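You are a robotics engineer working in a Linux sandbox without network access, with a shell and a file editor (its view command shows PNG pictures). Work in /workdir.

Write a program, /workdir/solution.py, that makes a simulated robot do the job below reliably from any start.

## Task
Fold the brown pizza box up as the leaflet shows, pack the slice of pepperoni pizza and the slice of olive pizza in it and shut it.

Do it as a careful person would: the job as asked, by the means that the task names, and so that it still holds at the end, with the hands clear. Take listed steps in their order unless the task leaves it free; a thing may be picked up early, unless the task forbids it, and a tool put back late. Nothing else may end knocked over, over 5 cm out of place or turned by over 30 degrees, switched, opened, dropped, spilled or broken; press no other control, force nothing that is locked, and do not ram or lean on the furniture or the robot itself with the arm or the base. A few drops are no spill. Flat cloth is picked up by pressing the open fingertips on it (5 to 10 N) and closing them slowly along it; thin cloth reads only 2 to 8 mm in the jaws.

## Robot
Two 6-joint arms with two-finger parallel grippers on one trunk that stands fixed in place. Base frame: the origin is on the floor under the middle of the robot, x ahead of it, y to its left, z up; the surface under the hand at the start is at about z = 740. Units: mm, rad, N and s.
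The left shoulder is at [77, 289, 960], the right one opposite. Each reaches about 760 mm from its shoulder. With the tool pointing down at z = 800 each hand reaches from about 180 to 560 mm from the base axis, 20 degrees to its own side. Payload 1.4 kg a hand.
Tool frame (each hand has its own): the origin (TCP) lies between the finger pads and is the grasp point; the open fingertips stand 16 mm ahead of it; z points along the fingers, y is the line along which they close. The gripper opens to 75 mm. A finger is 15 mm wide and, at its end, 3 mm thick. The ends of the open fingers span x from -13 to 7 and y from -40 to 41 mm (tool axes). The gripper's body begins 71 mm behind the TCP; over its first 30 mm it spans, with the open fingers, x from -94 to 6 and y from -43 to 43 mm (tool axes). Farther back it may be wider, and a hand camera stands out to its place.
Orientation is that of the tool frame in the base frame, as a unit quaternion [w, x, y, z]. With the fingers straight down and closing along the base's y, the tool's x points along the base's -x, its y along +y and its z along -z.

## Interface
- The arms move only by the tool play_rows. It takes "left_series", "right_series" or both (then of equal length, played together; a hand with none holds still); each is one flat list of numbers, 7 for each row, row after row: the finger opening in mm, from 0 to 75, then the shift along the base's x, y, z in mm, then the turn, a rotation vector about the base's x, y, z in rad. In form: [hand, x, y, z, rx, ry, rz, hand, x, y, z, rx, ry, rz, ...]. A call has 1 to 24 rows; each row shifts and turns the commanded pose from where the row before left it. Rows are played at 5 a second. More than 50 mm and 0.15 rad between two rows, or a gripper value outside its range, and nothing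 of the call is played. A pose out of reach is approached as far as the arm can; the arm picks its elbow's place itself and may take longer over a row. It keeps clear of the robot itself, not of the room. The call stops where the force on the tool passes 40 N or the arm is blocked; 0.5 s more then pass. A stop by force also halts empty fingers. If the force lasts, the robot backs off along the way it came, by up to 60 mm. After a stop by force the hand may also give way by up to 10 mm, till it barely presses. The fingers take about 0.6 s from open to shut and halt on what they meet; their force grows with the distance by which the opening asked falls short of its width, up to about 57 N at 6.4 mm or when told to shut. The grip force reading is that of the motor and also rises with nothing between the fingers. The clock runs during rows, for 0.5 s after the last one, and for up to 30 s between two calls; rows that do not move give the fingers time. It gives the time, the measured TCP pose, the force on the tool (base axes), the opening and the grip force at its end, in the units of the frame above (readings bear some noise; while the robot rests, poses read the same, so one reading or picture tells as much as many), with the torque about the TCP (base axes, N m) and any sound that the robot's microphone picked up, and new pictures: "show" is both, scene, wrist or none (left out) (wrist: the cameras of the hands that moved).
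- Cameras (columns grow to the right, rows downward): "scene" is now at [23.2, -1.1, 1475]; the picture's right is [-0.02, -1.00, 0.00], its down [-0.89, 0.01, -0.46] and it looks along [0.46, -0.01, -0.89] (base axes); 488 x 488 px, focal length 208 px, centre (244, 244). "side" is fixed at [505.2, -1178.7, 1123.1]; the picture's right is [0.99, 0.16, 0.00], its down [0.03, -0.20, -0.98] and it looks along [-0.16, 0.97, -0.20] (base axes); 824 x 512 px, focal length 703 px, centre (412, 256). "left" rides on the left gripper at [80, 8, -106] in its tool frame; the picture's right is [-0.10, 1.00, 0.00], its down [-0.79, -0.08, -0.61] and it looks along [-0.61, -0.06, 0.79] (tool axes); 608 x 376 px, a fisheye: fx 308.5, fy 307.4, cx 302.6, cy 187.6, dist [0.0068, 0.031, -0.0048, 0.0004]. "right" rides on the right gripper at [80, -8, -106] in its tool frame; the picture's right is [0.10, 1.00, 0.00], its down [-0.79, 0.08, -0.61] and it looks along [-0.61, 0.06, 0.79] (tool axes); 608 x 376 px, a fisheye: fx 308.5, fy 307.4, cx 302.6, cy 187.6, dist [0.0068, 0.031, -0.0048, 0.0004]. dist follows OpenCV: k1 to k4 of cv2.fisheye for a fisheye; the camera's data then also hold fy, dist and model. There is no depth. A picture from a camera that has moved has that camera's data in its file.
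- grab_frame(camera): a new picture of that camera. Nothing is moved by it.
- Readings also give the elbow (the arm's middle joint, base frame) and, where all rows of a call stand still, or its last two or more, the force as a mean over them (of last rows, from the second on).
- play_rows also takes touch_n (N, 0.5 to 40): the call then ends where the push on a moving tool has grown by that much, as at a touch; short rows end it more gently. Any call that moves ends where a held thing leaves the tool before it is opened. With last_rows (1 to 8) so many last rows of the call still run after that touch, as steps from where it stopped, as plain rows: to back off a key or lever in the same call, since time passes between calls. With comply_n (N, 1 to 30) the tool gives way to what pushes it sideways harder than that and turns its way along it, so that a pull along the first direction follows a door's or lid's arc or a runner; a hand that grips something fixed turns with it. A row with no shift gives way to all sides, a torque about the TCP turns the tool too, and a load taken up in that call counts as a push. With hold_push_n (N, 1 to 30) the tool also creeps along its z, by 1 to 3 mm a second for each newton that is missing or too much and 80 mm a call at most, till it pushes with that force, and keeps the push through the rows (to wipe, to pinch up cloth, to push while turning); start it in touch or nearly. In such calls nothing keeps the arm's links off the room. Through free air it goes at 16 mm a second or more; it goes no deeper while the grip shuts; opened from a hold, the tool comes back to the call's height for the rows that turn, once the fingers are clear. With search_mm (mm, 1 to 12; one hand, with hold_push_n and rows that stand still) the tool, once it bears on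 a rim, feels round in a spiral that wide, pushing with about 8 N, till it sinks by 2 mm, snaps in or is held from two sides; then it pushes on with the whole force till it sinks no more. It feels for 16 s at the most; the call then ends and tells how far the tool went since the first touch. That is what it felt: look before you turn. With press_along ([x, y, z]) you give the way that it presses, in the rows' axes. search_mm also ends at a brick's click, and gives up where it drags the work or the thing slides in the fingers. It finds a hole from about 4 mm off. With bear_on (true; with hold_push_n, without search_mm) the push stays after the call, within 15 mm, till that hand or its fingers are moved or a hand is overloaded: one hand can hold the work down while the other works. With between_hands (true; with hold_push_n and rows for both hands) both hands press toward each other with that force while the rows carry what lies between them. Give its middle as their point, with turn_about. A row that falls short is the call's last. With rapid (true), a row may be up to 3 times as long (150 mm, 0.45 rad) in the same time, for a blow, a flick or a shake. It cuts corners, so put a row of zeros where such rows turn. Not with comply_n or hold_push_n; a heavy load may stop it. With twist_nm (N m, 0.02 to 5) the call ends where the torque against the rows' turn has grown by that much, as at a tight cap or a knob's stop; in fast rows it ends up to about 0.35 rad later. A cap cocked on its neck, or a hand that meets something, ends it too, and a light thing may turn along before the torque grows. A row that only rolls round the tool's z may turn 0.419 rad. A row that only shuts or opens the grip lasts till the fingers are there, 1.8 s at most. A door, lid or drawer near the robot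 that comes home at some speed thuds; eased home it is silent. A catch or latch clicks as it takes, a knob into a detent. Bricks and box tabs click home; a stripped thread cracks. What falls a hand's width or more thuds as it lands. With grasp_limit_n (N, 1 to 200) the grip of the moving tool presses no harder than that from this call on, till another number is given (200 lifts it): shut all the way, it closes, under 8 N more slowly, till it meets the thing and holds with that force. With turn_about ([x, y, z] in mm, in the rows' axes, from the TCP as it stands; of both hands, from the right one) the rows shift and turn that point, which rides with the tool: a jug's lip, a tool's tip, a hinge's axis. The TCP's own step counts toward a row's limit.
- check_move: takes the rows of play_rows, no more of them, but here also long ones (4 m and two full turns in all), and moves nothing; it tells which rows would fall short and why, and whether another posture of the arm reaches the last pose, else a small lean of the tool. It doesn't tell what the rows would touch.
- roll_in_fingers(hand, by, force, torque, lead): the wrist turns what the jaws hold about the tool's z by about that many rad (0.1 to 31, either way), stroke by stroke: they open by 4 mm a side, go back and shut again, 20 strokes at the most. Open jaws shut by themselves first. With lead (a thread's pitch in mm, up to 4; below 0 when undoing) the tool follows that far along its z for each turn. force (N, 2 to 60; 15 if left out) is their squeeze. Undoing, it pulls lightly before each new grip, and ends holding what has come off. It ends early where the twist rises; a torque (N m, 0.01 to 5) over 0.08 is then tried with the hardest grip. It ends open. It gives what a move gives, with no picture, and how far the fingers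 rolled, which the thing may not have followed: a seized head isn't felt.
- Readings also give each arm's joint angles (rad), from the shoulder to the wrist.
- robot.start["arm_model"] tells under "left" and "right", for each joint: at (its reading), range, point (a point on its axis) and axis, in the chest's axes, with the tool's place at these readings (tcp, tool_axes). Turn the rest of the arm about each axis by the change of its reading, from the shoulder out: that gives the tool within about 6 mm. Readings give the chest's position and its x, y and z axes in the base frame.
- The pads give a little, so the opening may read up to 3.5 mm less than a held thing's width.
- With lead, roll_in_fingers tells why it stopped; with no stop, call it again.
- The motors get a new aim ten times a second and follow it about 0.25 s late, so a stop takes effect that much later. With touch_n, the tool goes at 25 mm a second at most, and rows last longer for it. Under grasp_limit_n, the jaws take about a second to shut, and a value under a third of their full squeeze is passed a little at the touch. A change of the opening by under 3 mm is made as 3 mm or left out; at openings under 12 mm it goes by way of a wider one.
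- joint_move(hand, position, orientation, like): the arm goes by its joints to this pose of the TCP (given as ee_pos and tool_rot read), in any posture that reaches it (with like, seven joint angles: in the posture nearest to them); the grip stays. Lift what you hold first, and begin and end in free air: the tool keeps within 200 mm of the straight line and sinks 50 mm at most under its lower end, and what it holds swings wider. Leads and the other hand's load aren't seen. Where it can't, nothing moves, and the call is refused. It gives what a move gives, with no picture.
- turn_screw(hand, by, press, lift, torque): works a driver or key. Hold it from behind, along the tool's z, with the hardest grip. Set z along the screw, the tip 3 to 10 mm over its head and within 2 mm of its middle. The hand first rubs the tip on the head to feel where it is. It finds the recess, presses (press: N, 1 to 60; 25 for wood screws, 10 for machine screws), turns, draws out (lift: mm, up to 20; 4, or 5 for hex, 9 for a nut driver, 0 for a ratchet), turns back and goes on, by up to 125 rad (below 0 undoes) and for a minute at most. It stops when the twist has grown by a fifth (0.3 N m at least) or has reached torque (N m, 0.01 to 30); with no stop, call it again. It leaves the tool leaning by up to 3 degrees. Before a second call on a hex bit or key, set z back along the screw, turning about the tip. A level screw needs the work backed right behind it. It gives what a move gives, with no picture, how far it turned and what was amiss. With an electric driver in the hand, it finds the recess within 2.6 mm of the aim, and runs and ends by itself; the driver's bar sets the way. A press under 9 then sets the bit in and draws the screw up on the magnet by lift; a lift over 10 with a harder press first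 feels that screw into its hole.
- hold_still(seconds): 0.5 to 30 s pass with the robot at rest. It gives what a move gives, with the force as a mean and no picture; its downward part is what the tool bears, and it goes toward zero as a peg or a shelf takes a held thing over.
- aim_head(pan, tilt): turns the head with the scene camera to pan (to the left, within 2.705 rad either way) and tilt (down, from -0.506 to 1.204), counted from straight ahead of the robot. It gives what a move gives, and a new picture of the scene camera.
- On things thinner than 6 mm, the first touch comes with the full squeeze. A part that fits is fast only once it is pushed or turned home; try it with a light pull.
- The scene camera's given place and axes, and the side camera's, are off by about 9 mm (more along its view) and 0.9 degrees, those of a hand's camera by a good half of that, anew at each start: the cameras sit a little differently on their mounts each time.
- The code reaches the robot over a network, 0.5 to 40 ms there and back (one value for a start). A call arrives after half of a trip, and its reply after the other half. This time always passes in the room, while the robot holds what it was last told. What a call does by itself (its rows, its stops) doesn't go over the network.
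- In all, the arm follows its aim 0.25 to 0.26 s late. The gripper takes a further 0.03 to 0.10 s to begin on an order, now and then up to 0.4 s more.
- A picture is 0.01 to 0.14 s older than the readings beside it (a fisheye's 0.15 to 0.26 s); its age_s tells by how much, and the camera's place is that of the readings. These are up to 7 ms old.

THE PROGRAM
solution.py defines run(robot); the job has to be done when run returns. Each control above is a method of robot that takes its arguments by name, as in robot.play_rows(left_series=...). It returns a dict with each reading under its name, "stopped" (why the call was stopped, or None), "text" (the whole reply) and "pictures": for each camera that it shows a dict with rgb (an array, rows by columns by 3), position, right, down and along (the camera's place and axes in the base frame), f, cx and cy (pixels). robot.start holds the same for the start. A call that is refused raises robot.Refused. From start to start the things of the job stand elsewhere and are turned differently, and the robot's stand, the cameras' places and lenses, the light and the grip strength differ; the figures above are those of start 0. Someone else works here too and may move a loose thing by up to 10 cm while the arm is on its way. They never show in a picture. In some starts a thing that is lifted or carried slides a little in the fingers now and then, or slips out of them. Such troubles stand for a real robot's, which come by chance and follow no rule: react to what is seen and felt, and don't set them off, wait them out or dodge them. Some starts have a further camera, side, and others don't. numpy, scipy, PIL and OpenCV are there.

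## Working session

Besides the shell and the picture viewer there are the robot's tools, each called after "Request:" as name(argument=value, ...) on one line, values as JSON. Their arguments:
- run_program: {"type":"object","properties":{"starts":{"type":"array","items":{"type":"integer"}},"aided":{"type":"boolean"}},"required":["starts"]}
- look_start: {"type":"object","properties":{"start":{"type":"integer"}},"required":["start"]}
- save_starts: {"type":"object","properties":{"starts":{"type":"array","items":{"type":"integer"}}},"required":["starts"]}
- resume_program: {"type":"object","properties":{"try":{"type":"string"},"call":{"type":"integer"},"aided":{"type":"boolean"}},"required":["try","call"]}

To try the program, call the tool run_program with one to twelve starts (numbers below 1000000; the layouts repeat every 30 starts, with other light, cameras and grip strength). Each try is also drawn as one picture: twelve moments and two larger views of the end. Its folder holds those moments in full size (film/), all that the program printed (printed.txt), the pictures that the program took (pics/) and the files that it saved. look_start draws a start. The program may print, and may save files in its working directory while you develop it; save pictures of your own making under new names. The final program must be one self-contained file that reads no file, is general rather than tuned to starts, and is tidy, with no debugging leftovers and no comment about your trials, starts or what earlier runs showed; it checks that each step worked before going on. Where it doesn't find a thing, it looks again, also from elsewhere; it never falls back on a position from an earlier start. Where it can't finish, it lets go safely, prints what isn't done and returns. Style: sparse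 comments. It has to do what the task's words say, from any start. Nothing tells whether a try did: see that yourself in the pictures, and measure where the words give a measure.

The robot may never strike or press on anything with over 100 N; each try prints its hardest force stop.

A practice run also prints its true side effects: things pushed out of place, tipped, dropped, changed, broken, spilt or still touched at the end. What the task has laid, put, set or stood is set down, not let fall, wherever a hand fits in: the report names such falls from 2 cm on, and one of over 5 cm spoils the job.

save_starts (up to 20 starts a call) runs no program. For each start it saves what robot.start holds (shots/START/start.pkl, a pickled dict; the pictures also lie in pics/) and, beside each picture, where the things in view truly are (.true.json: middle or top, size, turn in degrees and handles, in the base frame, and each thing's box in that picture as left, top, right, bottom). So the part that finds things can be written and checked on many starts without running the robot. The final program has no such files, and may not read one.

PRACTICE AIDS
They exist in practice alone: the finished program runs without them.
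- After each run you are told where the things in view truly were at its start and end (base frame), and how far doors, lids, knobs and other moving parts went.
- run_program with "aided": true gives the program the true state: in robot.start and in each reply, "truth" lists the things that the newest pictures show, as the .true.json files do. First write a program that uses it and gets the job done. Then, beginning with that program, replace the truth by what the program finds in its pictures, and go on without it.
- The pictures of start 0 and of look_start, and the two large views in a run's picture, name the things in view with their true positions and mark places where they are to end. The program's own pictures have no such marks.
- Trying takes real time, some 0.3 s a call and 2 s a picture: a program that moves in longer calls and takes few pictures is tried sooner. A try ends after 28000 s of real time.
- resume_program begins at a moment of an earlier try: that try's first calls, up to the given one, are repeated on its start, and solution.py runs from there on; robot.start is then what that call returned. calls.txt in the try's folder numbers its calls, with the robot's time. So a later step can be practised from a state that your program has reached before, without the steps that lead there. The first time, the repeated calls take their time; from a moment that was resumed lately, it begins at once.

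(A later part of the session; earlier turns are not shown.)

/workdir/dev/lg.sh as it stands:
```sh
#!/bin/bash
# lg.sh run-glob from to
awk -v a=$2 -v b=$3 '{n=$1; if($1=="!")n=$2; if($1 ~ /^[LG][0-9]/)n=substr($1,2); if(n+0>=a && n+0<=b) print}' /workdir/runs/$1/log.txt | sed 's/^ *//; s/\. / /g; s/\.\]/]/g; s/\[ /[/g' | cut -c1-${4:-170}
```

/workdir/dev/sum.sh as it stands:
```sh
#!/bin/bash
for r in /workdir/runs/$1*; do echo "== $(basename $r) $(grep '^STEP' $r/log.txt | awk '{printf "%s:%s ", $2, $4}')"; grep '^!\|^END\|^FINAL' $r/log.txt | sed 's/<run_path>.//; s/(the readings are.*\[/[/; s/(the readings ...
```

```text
truly, at the start (base frame, mm): brown pizza box middle [485.0, 266.0, 741.0], turned 3.0 degrees; slice of pepperoni pizza middle [534.0, -118.0, 761.0], turned 172.0 degrees; brown pizza box inside top [485.0, 268.0, 743.0], turned 3.0 degrees; slice of olive pizza middle [641.0, -112.0, 761.0], turned -6.0 degrees; brown pizza box left side middle [375.0, 262.0, 741.0], turned to 0.0 degrees (shut 90.0, open 0.0); brown pizza box left back ear middle [370.0, 377.0, 741.0], turned to 0.0 degrees (shut 90.0, open 0.0); brown pizza box left front ear middle [380.0, 144.0, 741.0], turned to -0.0 degrees (shut 90.0, open 0.0); brown pizza box back wall middle [480.0, 382.0, 741.0], turned to -0.0 degrees (shut 90.0, open 0.0); brown pizza box front wall middle [490.0, 151.0, 741.0], turned to -0.0 degrees (shut 90.0, open 0.0); brown pizza box wall top middle [492.0, 123.0, 741.0], turned to -0.0 degrees (shut 90.0, open 0.0); brown pizza box left lid wing middle [374.0, 491.0, 741.0], turned to 0.0 degrees (shut 90.0, open 0.0); brown pizza box inner wall middle [493.0, 97.0, 741.0], turned to 0.0 degrees (shut 90.0, open 0.0); brown pizza box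 lid middle [475.0, 493.0, 741.0], turned to 0.0 degrees (shut 90.0, open 0.0); brown pizza box right side middle [596.0, 271.0, 741.0], turned to 0.0 degrees (shut 90.0, open 0.0); brown pizza box right back ear middle [590.0, 387.0, 741.0], turned to 0.0 degrees (shut 90.0, open 0.0); brown pizza box right front ear middle [601.0, 154.0, 741.0], turned to -0.0 degrees (shut 90.0, open 0.0)
truly, at the end (base frame, mm): brown pizza box middle [388.0, 73.0, 741.0], turned -6.0 degrees; slice of pepperoni pizza middle [355.0, 64.0, 752.0], turned -156.0 degrees; brown pizza box inside top [388.0, 75.0, 743.0], turned -6.0 degrees; slice of olive pizza middle [428.0, 75.0, 752.0], turned 25.0 degrees; brown pizza box left back ear middle [338.0, 167.0, 766.0], turned to 89.4 degrees (shut 90.0, open 0.0); brown pizza box back wall middle [398.0, 165.0, 766.0], turned to 87.5 degrees (shut 90.0, open 0.0); brown pizza box right back ear middle [456.0, 155.0, 766.0], turned to 89.4 degrees (shut 90.0, open 0.0)
truly, parts that move: brown pizza box left side turns from 90 (shut) to 0 (open) degrees: 0 at the start, 0 to 132.4 on the way, 89.6 at the end; brown pizza box left back ear turns from 90 (shut) to 0 (open) degrees: 0 at the start, 0 to 172 on the way, 89.4 at the end; brown pizza box left front ear turns from 90 (shut) to 0 (open) degrees: -0 at the start, -0 to 172 on the way, 89.6 at the end; brown pizza box back wall turns from 90 (shut) to 0 (open) degrees: -0 at the start, -0.8 to 90.5 on the way, 87.5 at the end; brown pizza box front wall turns from 90 (shut) to 0 (open) degrees: -0 at the start, -0.1 to 91.1 on the way, 89.4 at the end; brown pizza box wall top turns from 90 (shut) to 0 (open) degrees: -0 at the start, -0.2 to 97.8 on the way, 89.2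 at the end; brown pizza box left lid wing turns from 90 (shut) to 0 (open) degrees: 0 at the start, 0 to 172 on the way, 92 at the end; brown pizza box inner wall turns from 90 (shut) to 0 (open) degrees: 0 at the start, 0 to 102.9 on the way, 89.9 at the end

start 259: the program ran to its end; ended at 1879 s after 903 calls; force stops 2, the hardest at 40 N; side effects: none; picture: runs/121_start259/film.png
truly, at the start (base frame, mm): brown pizza box middle [492.0, 319.0, 741.0], turned -15.0 degrees; slice of pepperoni pizza middle [543.0, -137.0, 761.0], turned -62.0 degrees; brown pizza box inside top [493.0, 320.0, 743.0], turned -15.0 degrees; slice of olive pizza middle [477.0, -53.0, 761.0], turned 120.0 degrees; brown pizza box left back ear middle [416.0, 459.0, 741.0], turned to 0.0 degrees (shut 90.0, open 0.0); brown pizza box left side middle [385.0, 348.0, 741.0], turned to 0.0 degrees (shut 90.0, open 0.0); brown pizza box left lid wing middle [455.0, 567.0, 741.0], turned to 0.0 degrees (shut 90.0, open 0.0); brown pizza box left front ear middle [355.0, 235.0, 741.0], turned to -0.0 degrees (shut 90.0, open 0.0); brown pizza box back wall middle [523.0, 431.0, 741.0], turned to -0.0 degrees (shut 90.0, open 0.0); brown pizza box lid middle [552.0, 537.0, 741.0], turned to 0.0 degrees (shut 90.0, open 0.0); wooden serving board middle [510.0, -95.0, 746.0], turned 38.0 degrees
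truly, at the end (base frame, mm): brown pizza box middle [410.0, 132.0, 741.0], turned 3.0 degrees; slice of pepperoni pizza middle [452.0, 133.0, 752.0], turned 35.0 degrees; brown pizza box inside top [410.0, 134.0, 743.0], turned 3.0 degrees; brown pizza box left back ear middle [346.0, 217.0, 766.0], turned to 89.4 degrees (shut 90.0, open 0.0); brown pizza box back wall middle [405.0, 224.0, 766.0], turned to 87.9 degrees (shut 90.0, open 0.0); brown pizza box right back ear middle [465.0, 224.0, 766.0], turned to 89.4 degrees (shut 90.0, open 0.0); brown pizza box left lid wing middle [329.0, 132.0, 767.0], turned to 93.2 degrees (shut 90.0, open 0.0); brown pizza box left side middle [324.0, 127.0, 766.0], turned to 89.6 degrees (shut 90.0, open 0.0); brown pizza box lid middle [410.0, 139.0, 786.0], turned to 94.3 degrees (shut 90.0, open 0.0)
truly, parts that move: brown pizza box left back ear turns from 90 (shut) to 0 (open) degrees: 0 at the start, 0 to 172 on the way, 89.4 at the end; brown pizza box left side turns from 90 (shut) to 0 (open) degrees: 0 at the start, 0 to 131.5 on the way, 89.6 at the end; brown pizza box left lid wing turns from 90 (shut) to 0 (open) degrees: 0 at the start, 0 to 172 on the way, 93.2 at the end; brown pizza box left front ear turns from 90 (shut) to 0 (open) degrees: -0 at the start, -0 to 172 on the way, 89.6 at the end; brown pizza box back wall turns from 90 (shut) to 0 (open) degrees: -0 at the start, -0.4 to 90.5 on the way, 87.9 at the end; brown pizza box lid turns from 90 (shut) to 0 (open) degrees: 0 at the start, -7.4 to 94.7 on the way, 94.3 at the end; brown pizza box front wall turns from 90 (shut) to 0 (open) degrees: -0 at the start, -0 to 91 on the way, 89.4 at the end; brown pizza box wall top turns from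 90 (shut) to 0 (open) degrees: -0 at the start, -0.3 to 94.9 on the way, 90.6 at the end

start 260: the program ran to its end; ended at 1516 s after 679 calls; force stops 0; side effects: none; picture: runs/121_start260/film.png
truly, at the start (base frame, mm): brown pizza box middle [428.0, 278.0, 741.0], turned 24.0 degrees; slice of pepperoni pizza middle [537.0, -174.0, 761.0], turned -100.0 degrees; brown pizza box inside top [427.0, 279.0, 743.0], turned 24.0 degrees; slice of olive pizza middle [535.0, -67.0, 761.0], turned 82.0 degrees; brown pizza box left lid wing middle [243.0, 447.0, 741.0], turned to 0.0 degrees (shut 90.0, open 0.0); brown pizza box lid middle [336.0, 485.0, 741.0], turned to 0.0 degrees (shut 90.0, open 0.0); brown pizza box lid flap middle [294.0, 582.0, 741.0], turned to 0.0 degrees (shut 90.0, open 0.0); brown pizza box left back ear middle [280.0, 339.0, 741.0], turned to 0.0 degrees (shut 90.0, open 0.0); brown pizza box back wall middle [381.0, 384.0, 741.0], turned to -0.0 degrees (shut 90.0, open 0.0); brown pizza box right lid wing middle [427.0, 528.0, 741.0], turned to 0.0 degrees (shut 90.0, open 0.0); brown pizza box right back ear middle [482.0, 428.0, 741.0], turned to 0.0 degrees (shut 90.0, open 0.0); brown pizza box left side middle [326.0, 233.0, 741.0], turned to 0.0 degrees (shut 90.0, open 0.0); brown pizza box right side middle [529.0, 322.0, 741.0], turned to 0.0 degrees (shut 90.0, open 0.0)
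truly, at the end (base frame, mm): brown pizza box middle [358.0, 102.0, 741.0], turned 5.0 degrees; slice of pepperoni pizza middle [360.0, 145.0, 752.0], turned -115.0 degrees; brown pizza box inside top [358.0, 104.0, 743.0], turned 5.0 degrees; slice of olive pizza middle [363.0, 64.0, 752.0], turned 66.0 degrees; brown pizza box left back ear middle [292.0, 185.0, 766.0], turned to 89.5 degrees (shut 90.0, open 0.0); brown pizza box back wall middle [351.0, 194.0, 766.0], turned to 87.5 degrees (shut 90.0, open 0.0); brown pizza box right back ear middle [411.0, 195.0, 766.0], turned to 89.5 degrees (shut 90.0, open 0.0); brown pizza box lid middle [358.0, 109.0, 787.0], turned to 94.3 degrees (shut 90.0, open 0.0); brown pizza box left lid wing middle [277.0, 100.0, 768.0], turned to 92.6 degrees (shut 90.0, open 0.0); brown pizza box left side middle [272.0, 95.0, 766.0], turned to 89.5 degrees (shut 90.0, open 0.0)
truly, parts that move: brown pizza box left lid wing turns from 90 (shut) to 0 (open) degrees: 0 at the start, 0 to 172 on the way, 92.6 at the end; brown pizza box lid turns from 90 (shut) to 0 (open) degrees: 0 at the start, -7.7 to 94.3 on the way, 94.3 at the end; brown pizza box lid flap turns from 90 (shut) to 0 (open) degrees: 0 at the start, 0 to 113.5 on the way, 85.4 at the end; brown pizza box left back ear turns from 90 (shut) to 0 (open) degrees: 0 at the start, -5.2 to 172 on the way, 89.5 at the end; brown pizza box back wall turns from 90 (shut) to 0 (open) degrees: -0 at the start, -0.5 to 90.5 on the way, 87.5 at the end; brown pizza box right lid wing turns from 90 (shut) to 0 (open) degrees: 0 at the start, 0 to 172 on the way, 90.6 at the end; brown pizza box right back ear turns from 90 (shut) to 0 (open) degrees: 0 at the start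, -7.8 to 172 on the way, 89.5 at the end; brown pizza box left side turns from 90 (shut) to 0 (open) degrees: 0 at the start, 0 to 137.3 on the way, 89.5 at the end

start 261: the program ran to its end; ended at 1768 s after 789 calls; force stops 0; side effects: none; picture: runs/121_start261/film.png
truly, at the start (base frame, mm): brown pizza box middle [496.0, 246.0, 741.0], turned -15.0 degrees; slice of pepperoni pizza middle [424.0, -86.0, 761.0], turned 162.0 degrees; brown pizza box inside top [497.0, 248.0, 743.0], turned -15.0 degrees; slice of olive pizza middle [530.0, -100.0, 761.0], turned -16.0 degrees; brown pizza box left side middle [389.0, 275.0, 741.0], turned to 0.0 degrees (shut 90.0, open 0.0); brown pizza box left front ear middle [359.0, 161.0, 741.0], turned to -0.0 degrees (shut 90.0, open 0.0); brown pizza box left back ear middle [419.0, 386.0, 741.0], turned to 0.0 degrees (shut 90.0, open 0.0); brown pizza box front wall middle [467.0, 134.0, 741.0], turned to -0.0 degrees (shut 90.0, open 0.0); brown pizza box back wall middle [526.0, 358.0, 741.0], turned to -0.0 degrees (shut 90.0, open 0.0); brown pizza box wall top middle [459.0, 108.0, 741.0], turned to -0.0 degrees (shut 90.0, open 0.0); brown pizza box inner wall middle [453.0, 82.0, 741.0], turned to 0.0 degrees (shut 90.0, open 0.0); brown pizza box left lid wing middle [458.0, 494.0, 741.0], turned to 0.0 degrees (shut 90.0, open 0.0); brown pizza box right side middle [603.0, 218.0, 741.0], turned to 0.0 degrees (shut 90.0, open 0.0); brown pizza box lid middle [554.0, 465.0, 741.0], turned to 0.0 degrees (shut 90.0, open 0.0); brown pizza box right front ear middle [573.0, 104.0, 741.0], turned to -0.0 degrees (shut 90.0, open 0.0); brown pizza box right back ear middle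 [633.0, 329.0, 741.0], turned to 0.0 degrees (shut 90.0, open 0.0)
truly, at the end (base frame, mm): brown pizza box middle [372.0, 121.0, 741.0], turned 7.0 degrees; slice of pepperoni pizza middle [373.0, 85.0, 752.0], turned 68.0 degrees; brown pizza box inside top [372.0, 122.0, 743.0], turned 7.0 degrees; slice of olive pizza middle [412.0, 140.0, 752.0], turned 38.0 degrees; brown pizza box left back ear middle [302.0, 202.0, 766.0], turned to 89.4 degrees (shut 90.0, open 0.0); brown pizza box back wall middle [361.0, 213.0, 766.0], turned to 87.5 degrees (shut 90.0, open 0.0); brown pizza box right back ear middle [421.0, 216.0, 766.0], turned to 89.5 degrees (shut 90.0, open 0.0); brown pizza box lid middle [371.0, 128.0, 786.0], turned to 94.7 degrees (shut 90.0, open 0.0); brown pizza box left lid wing middle [291.0, 116.0, 767.0], turned to 92.7 degrees (shut 90.0, open 0.0); brown pizza box left side middle [286.0, 110.0, 766.0], turned to 89.6 degrees (shut 90.0, open 0.0)
truly, parts that move: brown pizza box left side turns from 90 (shut) to 0 (open) degrees: 0 at the start, 0 to 139.4 on the way, 89.6 at the end; brown pizza box left front ear turns from 90 (shut) to 0 (open) degrees: -0 at the start, -9.7 to 171.2 on the way, 89.6 at the end; brown pizza box left back ear turns from 90 (shut) to 0 (open) degrees: 0 at the start, -9.7 to 172 on the way, 89.4 at the end; brown pizza box front wall turns from 90 (shut) to 0 (open) degrees: -0 at the start, -0 to 91 on the way, 89.4 at the end; brown pizza box back wall turns from 90 (shut) to 0 (open) degrees: -0 at the start, -0.5 to 90.5 on the way, 87.5 at the end; brown pizza box wall top turns from 90 (shut) to 0 (open) degrees: -0 at the start, -0.3 to 98.1 on the way, 90.3 at the end; brown pizza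 box inner wall turns from 90 (shut) to 0 (open) degrees: 0 at the start, 0 to 109.1 on the way, 88.8 at the end; brown pizza box left lid wing turns from 90 (shut) to 0 (open) degrees: 0 at the start, 0 to 172 on the way, 92.7 at the end

start 262: the program ran to its end; ended at 1418 s after 673 calls; force stops 0; side effects: none; picture: runs/121_start262/film.png
truly, at the start (base frame, mm): brown pizza box middle [331.0, 124.0, 741.0], turned 3.0 degrees; slice of pepperoni pizza middle [505.0, -343.0, 761.0], turned -105.0 degrees; brown pizza box inside top [330.0, 125.0, 743.0], turned 3.0 degrees; slice of olive pizza middle [513.0, -236.0, 761.0], turned 77.0 degrees; brown pizza box left front ear middle [225.0, 1.0, 741.0], turned to -0.0 degrees (shut 90.0, open 0.0); brown pizza box front wall middle [336.0, 8.0, 741.0], turned to -0.0 degrees (shut 90.0, open 0.0); brown pizza box wall top middle [337.0, -19.0, 741.0], turned to -0.0 degrees (shut 90.0, open 0.0); brown pizza box left side middle [220.0, 119.0, 741.0], turned to 0.0 degrees (shut 90.0, open 0.0); brown pizza box inner wall middle [338.0, -46.0, 741.0], turned to 0.0 degrees (shut 90.0, open 0.0); brown pizza box right front ear middle [446.0, 11.0, 741.0], turned to -0.0 degrees (shut 90.0, open 0.0); brown pizza box right side middle [441.0, 129.0, 741.0], turned to 0.0 degrees (shut 90.0, open 0.0); brown pizza box left back ear middle [215.0, 234.0, 741.0], turned to 0.0 degrees (shut 90.0, open 0.0); brown pizza box back wall middle [325.0, 239.0, 741.0], turned to -0.0 degrees (shut 90.0, open 0.0); brown pizza box right back ear middle [436.0, 244.0, 741.0], turned to 0.0 degrees (shut 90.0, open 0.0); brown pizza box left lid wing middle [219.0, 348.0, 741.0],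 turned to 0.0 degrees (shut 90.0, open 0.0); brown pizza box lid middle [320.0, 350.0, 741.0], turned to 0.0 degrees (shut 90.0, open 0.0)
truly, at the end (base frame, mm): brown pizza box middle [379.0, 79.0, 741.0], turned 11.0 degrees; slice of pepperoni pizza middle [378.0, 123.0, 752.0], turned -108.0 degrees; brown pizza box inside top [379.0, 81.0, 743.0], turned 11.0 degrees; slice of olive pizza middle [379.0, 44.0, 752.0], turned 72.0 degrees; brown pizza box left back ear middle [304.0, 154.0, 766.0], turned to 89.5 degrees (shut 90.0, open 0.0); brown pizza box back wall middle [361.0, 170.0, 766.0], turned to 87.5 degrees (shut 90.0, open 0.0); wooden serving board middle [509.0, -290.0, 746.0], turned -5.0 degrees; brown pizza box right back ear middle [420.0, 177.0, 765.0], turned to 89.4 degrees (shut 90.0, open 0.0)
truly, parts that move: brown pizza box left front ear turns from 90 (shut) to 0 (open) degrees: -0 at the start, -5.7 to 171.8 on the way, 89.6 at the end; brown pizza box front wall turns from 90 (shut) to 0 (open) degrees: -0 at the start, -0 to 91.1 on the way, 89.4 at the end; brown pizza box wall top turns from 90 (shut) to 0 (open) degrees: -0 at the start, -0.3 to 98.1 on the way, 90.5 at the end; brown pizza box left side turns from 90 (shut) to 0 (open) degrees: 0 at the start, 0 to 137.7 on the way, 89.6 at the end; brown pizza box inner wall turns from 90 (shut) to 0 (open) degrees: 0 at the start, 0 to 100.9 on the way, 88.6 at the end; brown pizza box right front ear turns from 90 (shut) to 0 (open) degrees: -0 at the start, -4.4 to 169.3 on the way, 89.6 at the end; brown pizza box right side turns from 90 (shut) to 0 (open) degrees: 0 at the start, 0 to 136.9 on the way, 90.3 at the end; brown pizza box left back ear turns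 from 90 (shut) to 0 (open) degrees: 0 at the start, -5.7 to 172 on the way, 89.5 at the end

start 263: the program ran to its end; ended at 1695 s after 784 calls; force stops 1, the hardest at 40 N; side effects: none; picture: runs/121_start263/film.png
truly, at the start (base frame, mm): brown pizza box middle [307.0, 163.0, 741.0], turned -5.0 degrees; slice of pepperoni pizza middle [392.0, -207.0, 761.0], turned -150.0 degrees; brown pizza box inside top [307.0, 165.0, 743.0], turned -5.0 degrees; slice of olive pizza middle [474.0, -137.0, 761.0], turned 32.0 degrees; brown pizza box left side middle [196.0, 172.0, 741.0], turned to 0.0 degrees (shut 90.0, open 0.0); brown pizza box front wall middle [297.0, 48.0, 741.0], turned to -0.0 degrees (shut 90.0, open 0.0); brown pizza box right side middle [417.0, 154.0, 741.0], turned to 0.0 degrees (shut 90.0, open 0.0); brown pizza box back wall middle [316.0, 279.0, 741.0], turned to -0.0 degrees (shut 90.0, open 0.0); brown pizza box wall top middle [295.0, 21.0, 741.0], turned to -0.0 degrees (shut 90.0, open 0.0); brown pizza box left front ear middle [187.0, 55.0, 741.0], turned to -0.0 degrees (shut 90.0, open 0.0); brown pizza box right front ear middle [407.0, 37.0, 741.0], turned to -0.0 degrees (shut 90.0, open 0.0); brown pizza box inner wall middle [293.0, -6.0, 741.0], turned to 0.0 degrees (shut 90.0, open 0.0); brown pizza box left back ear middle [206.0, 287.0, 741.0], turned to 0.0 degrees (shut 90.0, open 0.0); brown pizza box right back ear middle [426.0, 269.0, 741.0], turned to 0.0 degrees (shut 90.0, open 0.0); brown pizza box lid middle [325.0, 389.0, 741.0], turned to 0.0 degrees (shut 90.0, open 0.0); brown pizza box left lid wing middle [225.0, 400.0, 741.0], turned to 0.0 degrees (shut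 90.0, open 0.0)
truly, at the end (base frame, mm): brown pizza box middle [335.0, 121.0, 741.0], turned 3.0 degrees; slice of pepperoni pizza middle [339.0, 159.0, 752.0], turned -115.0 degrees; brown pizza box inside top [335.0, 123.0, 743.0], turned 3.0 degrees; slice of olive pizza middle [335.0, 83.0, 752.0], turned 63.0 degrees; brown pizza box left back ear middle [270.0, 206.0, 766.0], turned to 89.5 degrees (shut 90.0, open 0.0); brown pizza box back wall middle [330.0, 214.0, 766.0], turned to 87.5 degrees (shut 90.0, open 0.0); brown pizza box right back ear middle [389.0, 213.0, 766.0], turned to 89.4 degrees (shut 90.0, open 0.0); brown pizza box lid middle [334.0, 128.0, 786.0], turned to 94.7 degrees (shut 90.0, open 0.0); brown pizza box left lid wing middle [253.0, 121.0, 767.0], turned to 92.1 degrees (shut 90.0, open 0.0); brown pizza box left side middle [248.0, 116.0, 766.0], turned to 89.6 degrees (shut 90.0, open 0.0); wooden serving board middle [433.0, -172.0, 746.0], turned -50.0 degrees; brown pizza box right lid wing middle [416.0, 130.0, 767.0], turned to 90.8 degrees (shut 90.0, open 0.0)
truly, parts that move: brown pizza box left side turns from 90 (shut) to 0 (open) degrees: 0 at the start, 0 to 129.9 on the way, 89.6 at the end; brown pizza box front wall turns from 90 (shut) to 0 (open) degrees: -0 at the start, -0 to 90.9 on the way, 89.4 at the end; brown pizza box right side turns from 90 (shut) to 0 (open) degrees: 0 at the start, 0 to 137.1 on the way, 89.6 at the end; brown pizza box back wall turns from 90 (shut) to 0 (open) degrees: -0 at the start, -0.6 to 90.5 on the way, 87.5 at the end; brown pizza box wall top turns from 90 (shut) to 0 (open) degrees: -0 at the start, -0.2 to 98.3 on the way, 89.7 at the end; brown pizza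 box left front ear turns from 90 (shut) to 0 (open) degrees: -0 at the start, -0 to 172 on the way, 89.6 at the end; brown pizza box right front ear turns from 90 (shut) to 0 (open) degrees: -0 at the start, -4.6 to 158.5 on the way, 89.6 at the end; brown pizza box inner wall turns from 90 (shut) to 0 (open) degrees: 0 at the start, 0 to 109.7 on the way, 89.4 at the end
```

```bash
cd /workdir; dev/sum.sh 121 130 12; for r in runs/121*; do grep -E " nip:" $r/log.txt | grep -o "w[0-9.]* g[0-9.]*" | tr '\n' ' ' | sed 's/ g/\//g;s/w//g'; echo; done; cp -r src old/src_121
```

```text
== 121_start252 0:0 1:43 2:208 3:223 4:250 5:267 6:283 7:318 8:421 9:433 10:435 11:494 12:543 13:574 14:601 15:703 
END done 760 1733.7
FINAL s+=90 fe+=91 be+=90 s-=90 fe-=91 be-=90 front=91 top=90 inner=90 w+=90 w-=94 flap=86 back=88 lid=95
== 121_start253 0:0 1:49 2:134 3:134 4:167 5:199 6:215 7:247 8:348 9:360 10:362 11:408 12:456 13:487 14:515 15:790 
! 606 FAILED the slice hangs loose pack:2549 serve:2591 take:2630 check_hold:2584
! 642 FAILED the slice hangs loose pack:2549 serve:2591 take:2630 check_hold:2584
! 679 FAILED row 5 (right hand): the held thing left pack:2549 serve:2591 take:2630 check_hold:2577 play:2906 play:1183
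! 711 FAILED row 5 (right hand): the held thing left pack:2549 serve:2591 take:2630 check_hold:2577 play:2906 play:1183
! 745 FAILED row 4 (right hand): the held thing left pack:2549 serve:2597 ferry:2942 ferry:2637 play:2906 play:1183
END done 841 1752.8
FINAL s-=90 fe-=90 be-=89 s+=90 fe+=91 be+=90 front=91 top=90 inner=89 w+=90 w-=93 flap=85 back=88 lid=95
== 121_start254 0:0 1:45 2:179 3:195 4:226 5:244 6:261 7:293 8:390 9:402 10:404 11:447 12:499 13:522 14:566 15:699 
! 649 FAILED row 5 (right hand): the held thing left pack:2549 serve:2591 take:2630 check_hold:2577 play:2906 play:1183
END done 747 1610.4
FINAL s+=90 fe+=90 be+=89 s-=90 fe-=90 be-=90 front=90 top=90 inner=90 w+=90 w-=93 flap=85 back=88 lid=95
== 121_start255 0:0 1:49 2:177 3:190 4:225 5:258 6:275 7:304 8:410 9:422 10:424 11:472 12:503 13:529 14:557 15:671 
END done 720 1648.7
FINAL s+=90 fe+=90 be+=90 s-=90 fe-=90 be-=90 front=91 top=90 inner=90 w+=90 w-=93 flap=86 back=88 lid=94
== 121_start256 0:0 1:49 2:153 3:153 4:183 5:214 6:231 7:263 8:337 9:349 10:351 11:395 12:445 13:468 14:497 15:593 
END done 641 1453.4
FINAL s+=90 fe+=90 be+=89 s-=90 fe-=90 be-=89 front=91 top=90 inner=89 w+=95 w-=90 flap=85 back=88 lid=95
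== 121_start257 0:0 1:48 2:194 3:209 4:241 5:271 6:287 7:323 8:428 9:439 10:441 11:485 12:535 13:561 14:599 15:754 
! 696 FAILED the slice has moved pack:2549 serve:2591 take:2630 check_hold:2581 sight:2565
END done 813 1826.7
FINAL s+=90 fe+=90 be+=89 s-=90 fe-=90 be-=90 front=90 top=90 inner=89 w+=90 w-=92 flap=85 back=88 lid=95
== 121_start258 0:0 1:44 2:188 3:206 4:237 5:270 6:298 7:317 8:391 9:402 10:404 11:439 12:492 13:528 14:555 15:697 
END done 746 1649.1
FINAL s-=89 s+=90 fe+=90 be+=89 fe-=90 be-=89 front=89 top=89 inner=90 w+=90 w-=92 flap=85 back=88 lid=95
== 121_start259 0:0 1:44 2:239 3:251 4:279 5:309 6:327 7:361 8:444 9:457 10:459 11:520 12:571 13:598 14:637 15:766 
! 85 row 10 (left hand): F at 40 N 
! 87 FAILED row 10 (left hand): the force on the to raise_side:2828 crease:2185 stroke:2225 play:2906 play:1183
! 196 row 15 (left hand): F at 40 N 
! 198 FAILED row 15 (left hand): the force on the to raise_side:2828 crease:2185 stroke:2225 play:2906 play:1183
! 830 row 7 (right hand): the arm was blocked
! 832 FAILED row 7 (right hand): the arm was blocked shut:2701 turned_out:2937 turned_out:2034 viewpoint:2015 visit:1272 travel:12
! 833 right hand out of reach, approached as far as the arm can row 1 (row 1: joint 4 at its end (1 is at the shoulder); short by 
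! 835 FAILED right hand out of reach, approached as far as the  let_go:2781 play:2906 play:1183
END done 902 1878.8
FINAL s-=90 s+=90 fe+=90 be+=89 fe-=90 be-=89 front=91 top=90 inner=89 w+=89 w-=93 flap=86 back=88 lid=94
== 121_start260 0:0 1:43 2:153 3:168 4:198 5:214 6:232 7:268 8:370 9:382 10:384 11:417 12:458 13:486 14:513 15:632 
END done 678 1515.8
FINAL s+=90 fe+=90 be+=90 s-=90 fe-=90 be-=90 front=90 top=89 inner=90 w+=90 w-=93 flap=86 back=88 lid=94
== 121_start261 0:0 1:43 2:195 3:214 4:247 5:284 6:317 7:355 8:450 9:463 10:465 11:514 12:552 13:578 14:603 15:726 
! 91 FAILED the crease doesn't take raise_side:2828 crease:2179
END done 788 1768.4
FINAL s+=89 fe+=90 be+=90 s-=90 fe-=90 be-=89 front=90 top=90 inner=89 w+=90 w-=93 flap=86 back=88 lid=95
== 121_start262 0:0 1:45 2:159 3:159 4:196 5:230 6:246 7:283 8:386 9:396 10:398 11:439 12:475 13:496 14:521 15:624 
END done 672 1418.4
FINAL s+=90 fe+=90 be+=89 s-=88 fe-=91 be-=90 front=91 top=90 inner=89 w+=90 w-=94 flap=85 back=88 lid=95
== 121_start263 0:0 1:47 2:199 3:215 4:233 5:250 6:286 7:307 8:392 9:404 10:406 11:479 12:531 13:561 14:587 15:716 
! 58 row 18 (left hand): F at 40 N 
! 60 FAILED row 18 (left hand): the force on the to raise_side:2828 crease:2185 stroke:2225 play:2906 play:1183
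! 382 stopped (right hand): the held thing left the tool
END done 783 1695.3
FINAL s+=91 fe+=90 be+=89 s-=90 fe-=90 be-=90 front=90 top=90 inner=89 w+=91 w-=92 flap=86 back=88 lid=95
35.8/6.0 35.8/6.5 42.7/3.4 42.7/2.5 
47.9/1.1 37.7/3.2 51.4/1.5 44.9/5.5 44.9/5.9 47.6/2.3 47.7/2.5 47.6/2.5 50.1/1.5 50.0/1.3 0.6/0.0 49.6/1.3 49.6/1.3 1.0/0.0 49.1/1.6 49.1/1.9 0.0/0.0 47.0/4.5 47.0/4.5 
40.7/1.9 40.7/1.3 49.4/1.3 46.7/2.3 0.0/43.9 46.0/4.2 46.0/4.5 
47.2/1.2 47.2/2.7 40.4/4.3 40.4/3.9 
43.4/4.2 43.4/5.0 41.6/1.4 41.6/1.7 
41.9/1.5 37.6/5.1 50.8/0.6 49.9/1.5 46.5/3.2 47.5/2.1 47.5/2.1 
43.2/1.5 43.2/1.8 45.0/1.5 45.0/1.9 
41.8/4.7 41.8/4.8 47.0/2.9 47.0/2.6 
41.4/2.6 41.4/2.6 41.5/4.6 41.6/5.0 
42.4/1.4 42.4/1.4 44.5/2.3 44.5/2.4 
37.1/6.2 37.8/5.6 42.2/6.2 42.6/6.0 
44.3/2.3 44.3/2.9 41.0/5.1 41.0/4.9 
```

```bash
cd /workdir && cat dev/pk.sh; dev/pk.sh 121_start253 | cut -c1-170 | head -90
```

```text
#!/bin/bash
# pack-step digest: pk.sh RUN_startN [width]
awk '/STEP 14/{f=1} /STEP 15/{f=0} f' /workdir/runs/$1/log.txt | grep "DROPPED\|FAILED\|^  plan\|^  carry\|^  G[0-9]\|^  X\|END\|passed its\|  S[0-9]* [a-z]* 0\.\(6[5-9]\|[7-9]\)\|NO0\|BAD" | sed 's/  */ /g; s/slice of //g; s/ pizza//g; s/pepperoni/pep/g; s/Servergri//' | cut -c1-${2:-120}
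 S519 pep 0.89 of1 floor 12 tilt 0 [ 367.7 -227.4 -85.6] err [-6.5 -5. -1.8] 12.0 0
 S519 olive 0.85 of1 floor 12 tilt 0 [ 335.6 -123.8 97.8] err [-7.5 -3.8 -0.4] 12.0 0
 plan [427.8 197.9 5.1] l:[0. 8. 0.],ber[-6. 30. 2.],cos-9.0 0s
 S524 olive 0.80 of2 floor 12 tilt 0 [ 351.3 -121. 96.6] err [ 8.3 -0.9 -1.5] 12.0 0
 G527 olive 0.89 of1 floor 12 tilt 0 moved [-1.1 1.4 -0.4] err [ 7. -2.1 -1.9] 12.0 0
 G530 olive 0.88 of1 floor 12 tilt 0 moved [ 0.6 -0.2 1.5] err [ 7.1 -1.5 -0.4] 12.0 0
 G539 olive 0.89 of2 floor 30 tilt 0 moved [ 0.5 4.9 -1.3] err [ 4.2 -1.5 -1.6] 25.0 0
 G545 olive 0.91 of2 floor 41 tilt 1 moved [-0.6 0.4 0.3] err [ 1.1 -0.9 -1.2] 39.0 1
 S555 olive 0.87 of1 floor 3 tilt 0 [419.7 224.6 94.8] err [ 2.8 -0.9 -1.4] 3.0 0
 S561 pep 0.90 of1 floor 12 tilt 0 [ 369.4 -224.5 -84.6] err [-4.8 -1.1 -0.8] 12.0 0
 carry l ('side', -1) [428.3 197.4 5.3] [368.4 151.9 -1. ]
 plan [369.5 150.2 -1.2] r:[180. 16. 4.],ber[ 12. -30. 5.],cos-3.0 1s
 S579 pep 0.91 of2 floor 12 tilt 0 [ 361.5 -165.2 -83.2] err [-4.4 -0.6 -1.3] 12.0 0
 S583 olive 0.86 of1 floor 3 tilt 0 [364.5 178.1 89.7] err [ 1.6 -1.3 -0.4] 3.0 0
 S589 pep 0.90 of1 floor 12 tilt 0 [ 361.4 -164.7 -82.5] err [-4.5 -0.1 -0.7] 12.0 0
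 plan [370.2 150.5 -1.2] r:[180. 16. 4.],ber[ 12. -30. 5.],cos-3.0 0s
 S593 pep 0.92 of2 floor 12 tilt 0 [ 361.5 -166.5 -83. ] err [-4.4 -1.9 -1.1] 12.0 0
 G596 pep 0.93 of1 floor 12 tilt 0 moved [-0.2 1.9 0.2] err [-2.5 -1.4 -0.9] 12.0 0
 G600 pep 0.92 of1 floor 12 tilt 0 moved [-2. 0.3 0.2] err [-2.5 0.6 -0.7] 12.0 0
 G606 pep 0.89 of2 floor 29 tilt 1 moved [ 0.7 -7.4 -0.4] err [-7.1 -1. -1.2] 27.0 1
! 606 FAILED the slice hangs loose pack:2549 serve:2591 take:2630 check_hold:2584
 S619 olive 0.87 of1 floor 3 tilt 0 [364.1 178.1 88.9] err [ 1.1 -1.3 -1.3] 3.0 0
 S625 pep 0.90 of1 floor 12 tilt 0 [ 366.6 -163.4 -81.9] err [-5.4 0. -1.1] 12.0 0
 plan [370.9 151.1 -1.1] r:[180. 16. 4.],ber[ 12. -30. 5.],cos-3.0 0s
 S629 pep 0.92 of2 floor 12 tilt 0 [ 366.7 -164.2 -82.5] err [-5.3 -0.7 -1.7] 12.0 0
 G633 pep 0.93 of1 floor 12 tilt 0 moved [-0.7 3.3 0.4] err [-2.1 0.4 -1.3] 12.0 0
 G636 pep 0.92 of1 floor 12 tilt 0 moved [-0.2 -0.5 -0.5] err [-2.7 0.5 -1.7] 12.0 0
 G642 pep 0.78 of2 floor 30 tilt 1 moved [ 1.4 -8.5 -0.3] err [-13.2 -2.8 -1.3] 25.0 15
! 642 FAILED the slice hangs loose pack:2549 serve:2591 take:2630 check_hold:2584
 S655 olive 0.86 of1 floor 3 tilt 0 [364. 177.8 88.2] err [ 1.1 -1.6 -2. ] 3.0 0
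 S661 pep 0.89 of1 floor 12 tilt 0 [ 373.7 -162.9 -82.4] err [-5.2 -0.6 -1.6] 12.0 0
 plan [370.5 151. -1.2] r:[180. 24. 0.],ber[ 12. -30. 5.],cos-1.0 0s
 S665 pep 0.91 of2 floor 12 tilt 0 [ 376.5 -163.5 -82.7] err [-2.4 -1.2 -1.8] 12.0 0
 G668 pep 0.91 of1 floor 12 tilt 0 moved [-0.7 2.4 -0.6] err [-0.1 -0.2 -2.4] 12.0 0
 G673 pep 0.88 of1 floor 12 tilt 0 moved [0.6 0.1 1. ] err [ 0. -0.8 -1.4] 12.0 0
! 679 FAILED stopped in row 5 (right hand): the held thing left pack:2549 serve:2591 take:2630 check_hold:2577 play:2906
 S688 olive 0.87 of1 floor 3 tilt 0 [364.2 178.1 88.9] err [ 1.3 -1.3 -1.3] 3.0 0
 S694 pep 0.90 of1 floor 12 tilt 0 [ 380.4 -162.6 -82.1] err [-3.5 -0.4 -0.3] 12.0 0
 plan [370.9 150.8 -1. ] r:[180. 16. 4.],ber[ 12. -30. 5.],cos-3.0 0s
 S698 pep 0.93 of2 floor 12 tilt 0 [ 382.4 -163.6 -82.9] err [-1.6 -1.4 -1. ] 12.0 0
 G701 pep 0.94 of1 floor 12 tilt 0 moved [-0.1 -0.8 0.9] err [-2.4 -1.4 -0.1] 12.0 0
 G705 pep 0.92 of1 floor 12 tilt 0 moved [-0.2 0.6 -1.1] err [-1.8 -1.1 -1.2] 12.0 0
! 711 FAILED stopped in row 5 (right hand): the held thing left pack:2549 serve:2591 take:2630 check_hold:2577 play:2906
 S720 olive 0.86 of1 floor 3 tilt 0 [363.4 178.2 90. ] err [ 0.5 -1.2 -0.2] 3.0 0
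 S726 pep 0.90 of1 floor 12 tilt 0 [ 383.1 -164.9 -84.6] err [-3.9 -0.7 -0.8] 12.0 0
 plan [370.2 151. -1.1] r:[180. 16. 4.],ber[ 12. -30. 5.],cos-3.0 0s
 S730 pep 0.93 of2 floor 12 tilt 0 [ 385.4 -165.5 -84. ] err [-1.5 -1.3 -0.2] 12.0 0
 G733 pep 0.93 of1 floor 12 tilt 0 moved [-0.1 -1.1 -1.1] err [-2.6 -1.4 -1.3] 12.0 0
 G736 pep 0.92 of1 floor 12 tilt 0 moved [0.4 0.5 1.1] err [-2.1 -1.7 -0.2] 12.0 0
 G742 pep 0.79 of2 floor 31 tilt 0 moved [ 1.3 -9.5 -0.4] err [-13.5 -2.9 -0.2] 25.0 15
! 745 FAILED stopped in row 4 (right hand): the held thing left pack:2549 serve:2597 ferry:2942 ferry:2637 play:2906 pla
 S753 olive 0.87 of1 floor 3 tilt 0 [364.1 178.3 89.5] err [ 1.2 -1.1 -0.7] 3.0 0
 S759 pep 0.90 of1 floor 12 tilt 0 [ 386.7 -166.8 -84.9] err [-5.3 -0.7 -1.1] 12.0 0
 plan [370.8 151.3 -1.1] r:[180. 24. 0.],ber[ 12. -30. 5.],cos-1.0 0s
 S763 pep 0.91 of2 floor 12 tilt 0 [ 389.2 -167.8 -84. ] err [-2.8 -1.8 -0.1] 12.0 0
 G766 pep 0.91 of1 floor 12 tilt 0 moved [-0.9 2.4 -1.8] err [-0.5 -0.6 -1.9] 12.0 0
 G769 pep 0.88 of1 floor 12 tilt 0 moved [-0.4 -0.3 1.4] err [-0.8 -0.3 -0.5] 12.0 0
 S789 pep 0.90 of1 floor 3 tilt 0 [377.8 117.2 -91.3] err [ 2.6 -1.4 -1.4] 3.0 0
 S789 olive 0.87 of1 floor 3 tilt 0 [364.1 179.9 89.2] err [ 1.2 0.5 -1. ] 3.0 0
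```

```bash
cd /workdir && dev/lg.sh 121_start259 808 850 190
```

```text
808 tuck_flap:2744 l[0 102 41] lag[-1 -0.3 -1.1] w0.0 g42.4 F[2 0 -0] |  403 136 741 6.0 0
809 tuck_flap:2746 l[2 95 43] lag[-1.8 0.2 -2.3] w0.0 g41.9 F[1 0 -1] |  403 136 741 6.0 0
810 tuck_flap:2751 l[1 94 44] lag[-1.3 1.1 -2.6] w0.0 g42.0 F[1 1 0] r[-2 -65 111] lag[2.2 0.3 4.1] w34.2 g0.1 F[-0 -2 2] | flap=74 403 136 741 6.0 0
811 tuck_flap:2751 l[1 94 44] lag[-1.3 1.1 -2.6] w0.0 g41.7 F[2 1 -1] r[-2 -65 111] lag[1.8 -0.2 3.8] w34.2 g0.4 F[-0 -2 1] |  403 136 741 6.0 0
812 tuck_flap:2751 l[1 94 43] lag[-0.7 1.1 -1.6] w0.0 g41.8 F[2 1 0] r[-1 -63 113] lag[1.1 -2 1.5] w34.2 g0.5 F[-1 -2 1] | flap=79 403 136 741 6.0 0
813 tuck_flap:2751 l[0 93 43] lag[-0.5 2 -1.8] w0.0 g41.9 F[1 3 -1] r[-1 -63 100] lag[2.1 -2.7 -0 ] w34.2 g0.7 F[-0 -2 1] | lid=71 flap=89 404 136 741 7.0 0
814 tuck_flap:2751 l[1 94 43] lag[-0.9 1.4 -1.7] w0.0 g41.6 F[1 3 -0] r[-1 -62 99] lag[1.6 -3 1.4] w34.2 g1.2 F[-1 -2 2] |  404 136 741 7.0 0
815 tuck_flap:2751 l[1 94 42] lag[-0.7 1.1 -0.7] w0.0 g42.0 F[1 2 -0] r[0 -63 99] lag[0.6 -2 1.8] w34.2 g0.7 F[0 -2 2] |  404 136 741 7.0 0
816 tuck_flap:2751 l[0 93 42] lag[-0.5 2 -0.9] w0.0 g41.9 F[1 4 -2] r[-1 -59 92] lag[1.3 -3.4 -4.6] w34.5 g0.7 F[0 -4 1] | lid=73 flap=104 404 136 741 7.0 0
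817 tuck_flap:2751 l[0 93 42] lag[-0.5 2 -0.9] w0.0 g42.6 F[1 2 -1] r[-1 -60 86] lag[1.1 -2.2 1 ] w34.2 g0.9 F[1 -3 2] | lid=75 404 136 741 7.0 0
818 tuck_flap:2751 l[0 93 42] lag[-0.5 2.2 -1.1] w0.0 g42.3 F[2 4 -1] r[-2 -59 79] lag[2.1 -4.6 -4 ] w34.5 g1.3 F[-1 -3 2] | lid=77 404 136 741 7.0 0
819 tuck_flap:2751 l[0 93 42] lag[-0.4 2.5 -1.3] w0.0 g42.3 F[2 3 -2] r[-2 -60 74] lag[1.9 -3.2 1.6] w34.2 g0.6 F[-1 -3 1] | lid=79 404 136 741 7.0 0
820 tuck_flap:2751 l[0 93 42] lag[-0.4 2.5 -1.3] w0.0 g41.8 F[1 4 -1] r[-2 -60 73] lag[1.8 -2.9 2.3] w34.2 g0.9 F[-2 -3 1] |  404 136 741 7.0 0
821 tuck_flap:2751 l[0 93 42] lag[-0.4 2.5 -1.3] w0.0 g41.9 F[2 3 -1] r[-2 -61 69] lag[1.8 -4.6 -2.2] w34.2 g1.2 F[1 -3 3] | lid=81 404 136 741 7.0 0
822 tuck_flap:2751 l[1 93 42] lag[-0.7 2.5 -1.2] w0.0 g42.2 F[1 4 -0] r[-2 -62 66] lag[2.4 -4.1 0.7] w34.5 g2.6 F[-1 -3 2] | flap=102 404 136 741 7.0 0
823 tuck_flap:2751 l[0 93 42] lag[-0.5 2.2 -1.1] w0.0 g42.3 F[-1 3 -1] r[-1 -63 66] lag[1.3 -2.4 1 ] w34.5 g3.0 F[-1 -2 2] |  404 136 741 7.0 0
824 press_lid:2759 l[1 95 42] lag[-0.9 0.2 -0.5] w0.0 g42.5 F[1 0 -0] r[-5 -77 44] lag[4.7 1.6 4.5] w65.8 g0.5 F[-1 0 4] | lid=94 flap=85 405 135 741 7.0 0
825 press_lid:2759 r[-4 -76 44] lag[4.4 1.4 4.5] w65.8 g0.3 F[-2 -1 2] |  405 135 741 7.0 0
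826 press_lid:2759 r[1 -76 44] lag[-0.9 0.7 4.9] w65.8 g0.1 F[-2 -2 0] |  405 135 741 7.0 0
827 shut:2699 l[9 117 97] lag[-8 -3 -5.7] w0.0 g42.3 F[0 -0 -1] r[-7 -78 98] lag[-1.2 0.9 -0.1] w65.8 g0.1 F[0 1 -2] |  405 135 741 7.0 0
828 travel:1259 l[-120 358 229] lag[-7.6 3.7 0.1] w0.0 g42.5 F[0 -1 -1] |  405 135 741 7.0 0
829 travel:1259 r[41 -76 420] lag[-79.9 -13.7 -231.1] w74.8 g0.0 F[3 0 2] |  405 135 741 7.0 0
! 830 stopped in row 7 (right hand): the arm was blocked; the commanded pose is now the measured one
830 travel:1259 r[4 -56 142] lag[-42.8 -33.4 46.8] w74.8 g0.0 F[0 1 1] |  405 135 741 7.0 0
! 832 FAILED stopped in row 7 (right hand): the arm was blocked shut:2701 turned_out:2937 turned_out:2034 viewpoint:2015 visit:1272 travel:1259 play:2906 play:1183
! 833 right hand out of reach, approached as far as the arm can row 1 (row 1: joint 4 at its end (1 is at the shoulder); short by 5.0 mm and 0.0 rad)
833 let_go:2781 r[2 -54 131] lag[-18 -23.2 67.1] w74.8 g0.0 F[0 0 0] |  405 135 741 7.0 0
! 835 FAILED right hand out of reach, approached as far as the  let_go:2781 play:2906 play:1183
836 let_go:2781 r[-23 -82 194] lag[6.2 3.9 4 ] w74.8 g0.1 F[2 2 -0] |  405 135 741 7.0 0
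837 travel:1259 r[-202 -589 230] lag[-34.7 -12.4 -2.9] w74.8 g0.0 F[0 -0 -0] |  405 135 741 7.0 0
838 travel:1259 r[-241 -593 228] lag[4.9 -8.4 -0.7] w74.8 g0.2 F[1 -1 0] |  405 135 741 7.0 0
839 travel:1259 l[-12 13 126] lag[2.6 3.4 4.4] w75.1 g0.0 F[-2 -1 -0] |  405 135 741 7.0 0
840 inspect:2024 l[-11 12 127] lag[1.7 4.9 3.4] w75.1 g0.1 F[-2 1 -0] |  405 135 741 7.0 0
L841 l NO-0.04 e[1.1  0.1 -1 ] lid=95-35 flap=85-26 BAD
842 travel:1259 l[-5 50 118] lag[3.9 -1.1 0.7] w75.1 g0.0 F[2 0 -1] |  405 135 741 7.0 0
843 inspect:2024 l[-2 49 119] lag[1.3 0.1 -0.6] w75.1 g0.0 F[1 -0 -0] |  405 135 741 7.0 0
L844 l NO-0.13 e[1.1  0.1 -1 ] lid=95-35 flap=85-26 BAD
845 travel:1259 l[-72 -38 166] lag[5.1 4.8 0.4] w75.1 g0.1 F[1 -2 -0] |  405 135 741 7.0 0
846 inspect:2024 l[-70 -35 165] lag[3.1 1.5 1.2] w75.1 g0.1 F[1 -1 -0] |  405 135 741 7.0 0
L847 l ok0.33 e[5.4 -2   0.3] lid=95-33 flap=85+28 w-=93-6 BAD
849 travel:1259 l[-105 342 227] lag[-17.8 24.9 1.8] w75.1 g0.1 F[0 0 0] |  405 135 741 7.0 0
850 travel:1259 l[-124 366 231] lag[1.3 1.5 -1.8] w75.1 g0.1 F[-1 0 -1] |  405 135 741 7.0 0
```

```bash
cd /workdir && dev/lg.sh 121_start259 851 902 150 | grep -v "travel\|tuck_flap:2751"; sed -n '827,833p' runs/121_start259/calls.txt | cut -c1-300
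```

```text
852 inspect:2024 r[-33 -73 186] lag[0.2 -2.1 -1.3] w74.8 g0.0 F[-1 -2 -0] |  405 135 741 7.0 0
L853 r ok0.47 e[4  -1.8  0.1] back=88+27 lid=95-34 flap=85+28 w-=93-6 BAD
855 lower_lid:2713 r[-0 -100 55] lag[0.2 2 -0.5] w8.7 g0.0 F[-2 -1 0] |  405 135 741 7.0 0
856 lower_lid:2713 r[-1 -99 53] lag[1.1 0.6 1.8] w8.7 g0.1 F[-0 1 1] |  405 135 741 7.0 0
857 lower_lid:2713 r[-3 -98 52] lag[3.1 0.4 2.8] w8.7 g0.1 F[-1 -2 0] |  405 135 741 7.0 0
858 lower_lid:2713 r[-1 -99 53] lag[0.9 0.6 1.5] w8.7 g0.0 F[-1 -1 1] |  405 135 741 7.0 0
859 lower_lid:2716 r[-1 -91 42] lag[1 -0.3 5.1] w9.6 g5.6 F[-2 -6 20] |  405 135 741 7.0 0
861 lower_lid:2722 l[-10 58 66] lag[10 -55.4 34.2] w0.0 g41.5 F[0 1 -1] |  405 135 741 7.0 0
862 lower_lid:2722 l[-7 2 98] lag[6.6 1.4 2 ] w0.0 g41.9 F[-0 0 -1] | flap=84 405 135 741 7.0 0
863 lower_lid:2726 r[0 -153 49] lag[-0.1 0.8 2 ] w8.7 g0.0 F[2 1 -1] |  405 135 741 7.0 0
865 tuck_flap:2733 r[-1 -78 185] lag[2.4 -1 -1.4] w75.1 g0.0 F[0 0 -1] |  405 135 741 7.0 0
L866 r ok0.80 e[4.8 -1  -1.1] lid=95-7 flap=84-9 w-=93-6 BAD
867 tuck_flap:2737 r[-1 -82 46] lag[0.9 0.9 -0.8] w33.9 g0.0 F[1 -1 1] |  405 135 741 7.0 0
868 tuck_flap:2737 r[-1 -82 44] lag[0.9 0.5 1.6] w33.9 g0.2 F[-0 -0 1] |  405 135 741 7.0 0
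869 tuck_flap:2737 r[-1 -82 44] lag[0.9 0.5 1.6] w33.9 g0.1 F[-1 -1 1] |  405 135 741 7.0 0
870 tuck_flap:2737 r[0 -80 45] lag[-0.4 -0.7 0.8] w33.9 g0.0 F[-1 -0 1] |  405 135 741 7.0 0
871 tuck_flap:2740 r[5 -64 39] lag[-5.1 -4.8 -7 ] w33.9 g0.1 F[-2 -1 0] |  404 150 741 7.0 0
872 tuck_flap:2744 l[-6 107 52] lag[6 -2.2 -8.8] w0.0 g41.7 F[-3 5 11] | back=90 lid=92 flap=87 404 151 741 7.0 0
873 tuck_flap:2744 l[-3 106 51] lag[2.8 -1.3 -8.6] w0.0 g41.5 F[-5 6 10] |  407 149 741 7.0 0
874 tuck_flap:2744 l[-3 106 51] lag[2.5 -1.4 -8.2] w0.0 g42.1 F[-5 6 11] |  407 149 741 7.0 0
875 tuck_flap:2744 l[-1 105 52] lag[0.8 -0.5 -8.8] w0.0 g42.4 F[-4 4 11] |  408 149 741 6.0 0
876 tuck_flap:2746 l[2 101 52] lag[-1.8 -4.7 -9.3] w0.0 g42.1 F[-1 6 10] |  410 147 741 6.0 0
892 press_lid:2759 l[4 93 51] lag[-3.7 3.8 -8.7] w0.0 g42.0 F[-0 1 3] r[-3 -78 45] lag[3.2 3.3 4.3] w66.1 g0.0 F[-1 -1 3] |  410 132 741 3.0 0
893 press_lid:2759 r[-3 -78 44] lag[2.9 2.9 4.8] w65.8 g0.0 F[-2 -0 4] |  410 132 741 3.0 0
894 press_lid:2759 r[-3 -77 44] lag[3.4 1.9 4.7] w65.8 g0.1 F[-0 -0 4] |  410 132 741 3.0 0
895 shut:2699 l[4 119 99] lag[-3.1 -3.4 -5.3] w0.0 g41.9 F[1 -0 0] r[-9 -76 98] lag[0.4 -1.8 0.2] w66.1 g0.1 F[1 0 -0] | back=88 lid=94 flap=86 410 13
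898 turned_out:2035 r[-55 -33 137] lag[3.2 -7.8 -3.4] w75.1 g0.1 F[2 2 0] |  410 132 741 3.0 0
L899 recognise 0 [5.7 -4.4 -0.2] back=90/88 lid=90/94 flap=85/86 w+=93/89 w-=93/94
900 covered:2706 r[-59 -29 137] lag[3.6 -7.6 -3.4] w75.1 g0.1 F[1 2 0] |  410 132 741 3.0 0
827 1749.5 s play_rows
828 1752.5 s play_rows
829 1758.3 s play_rows
830 1760.8 s play_rows
831 1761.5 s joint_move
832 1762.3 s joint_move
833 1763.1 s play_rows
```

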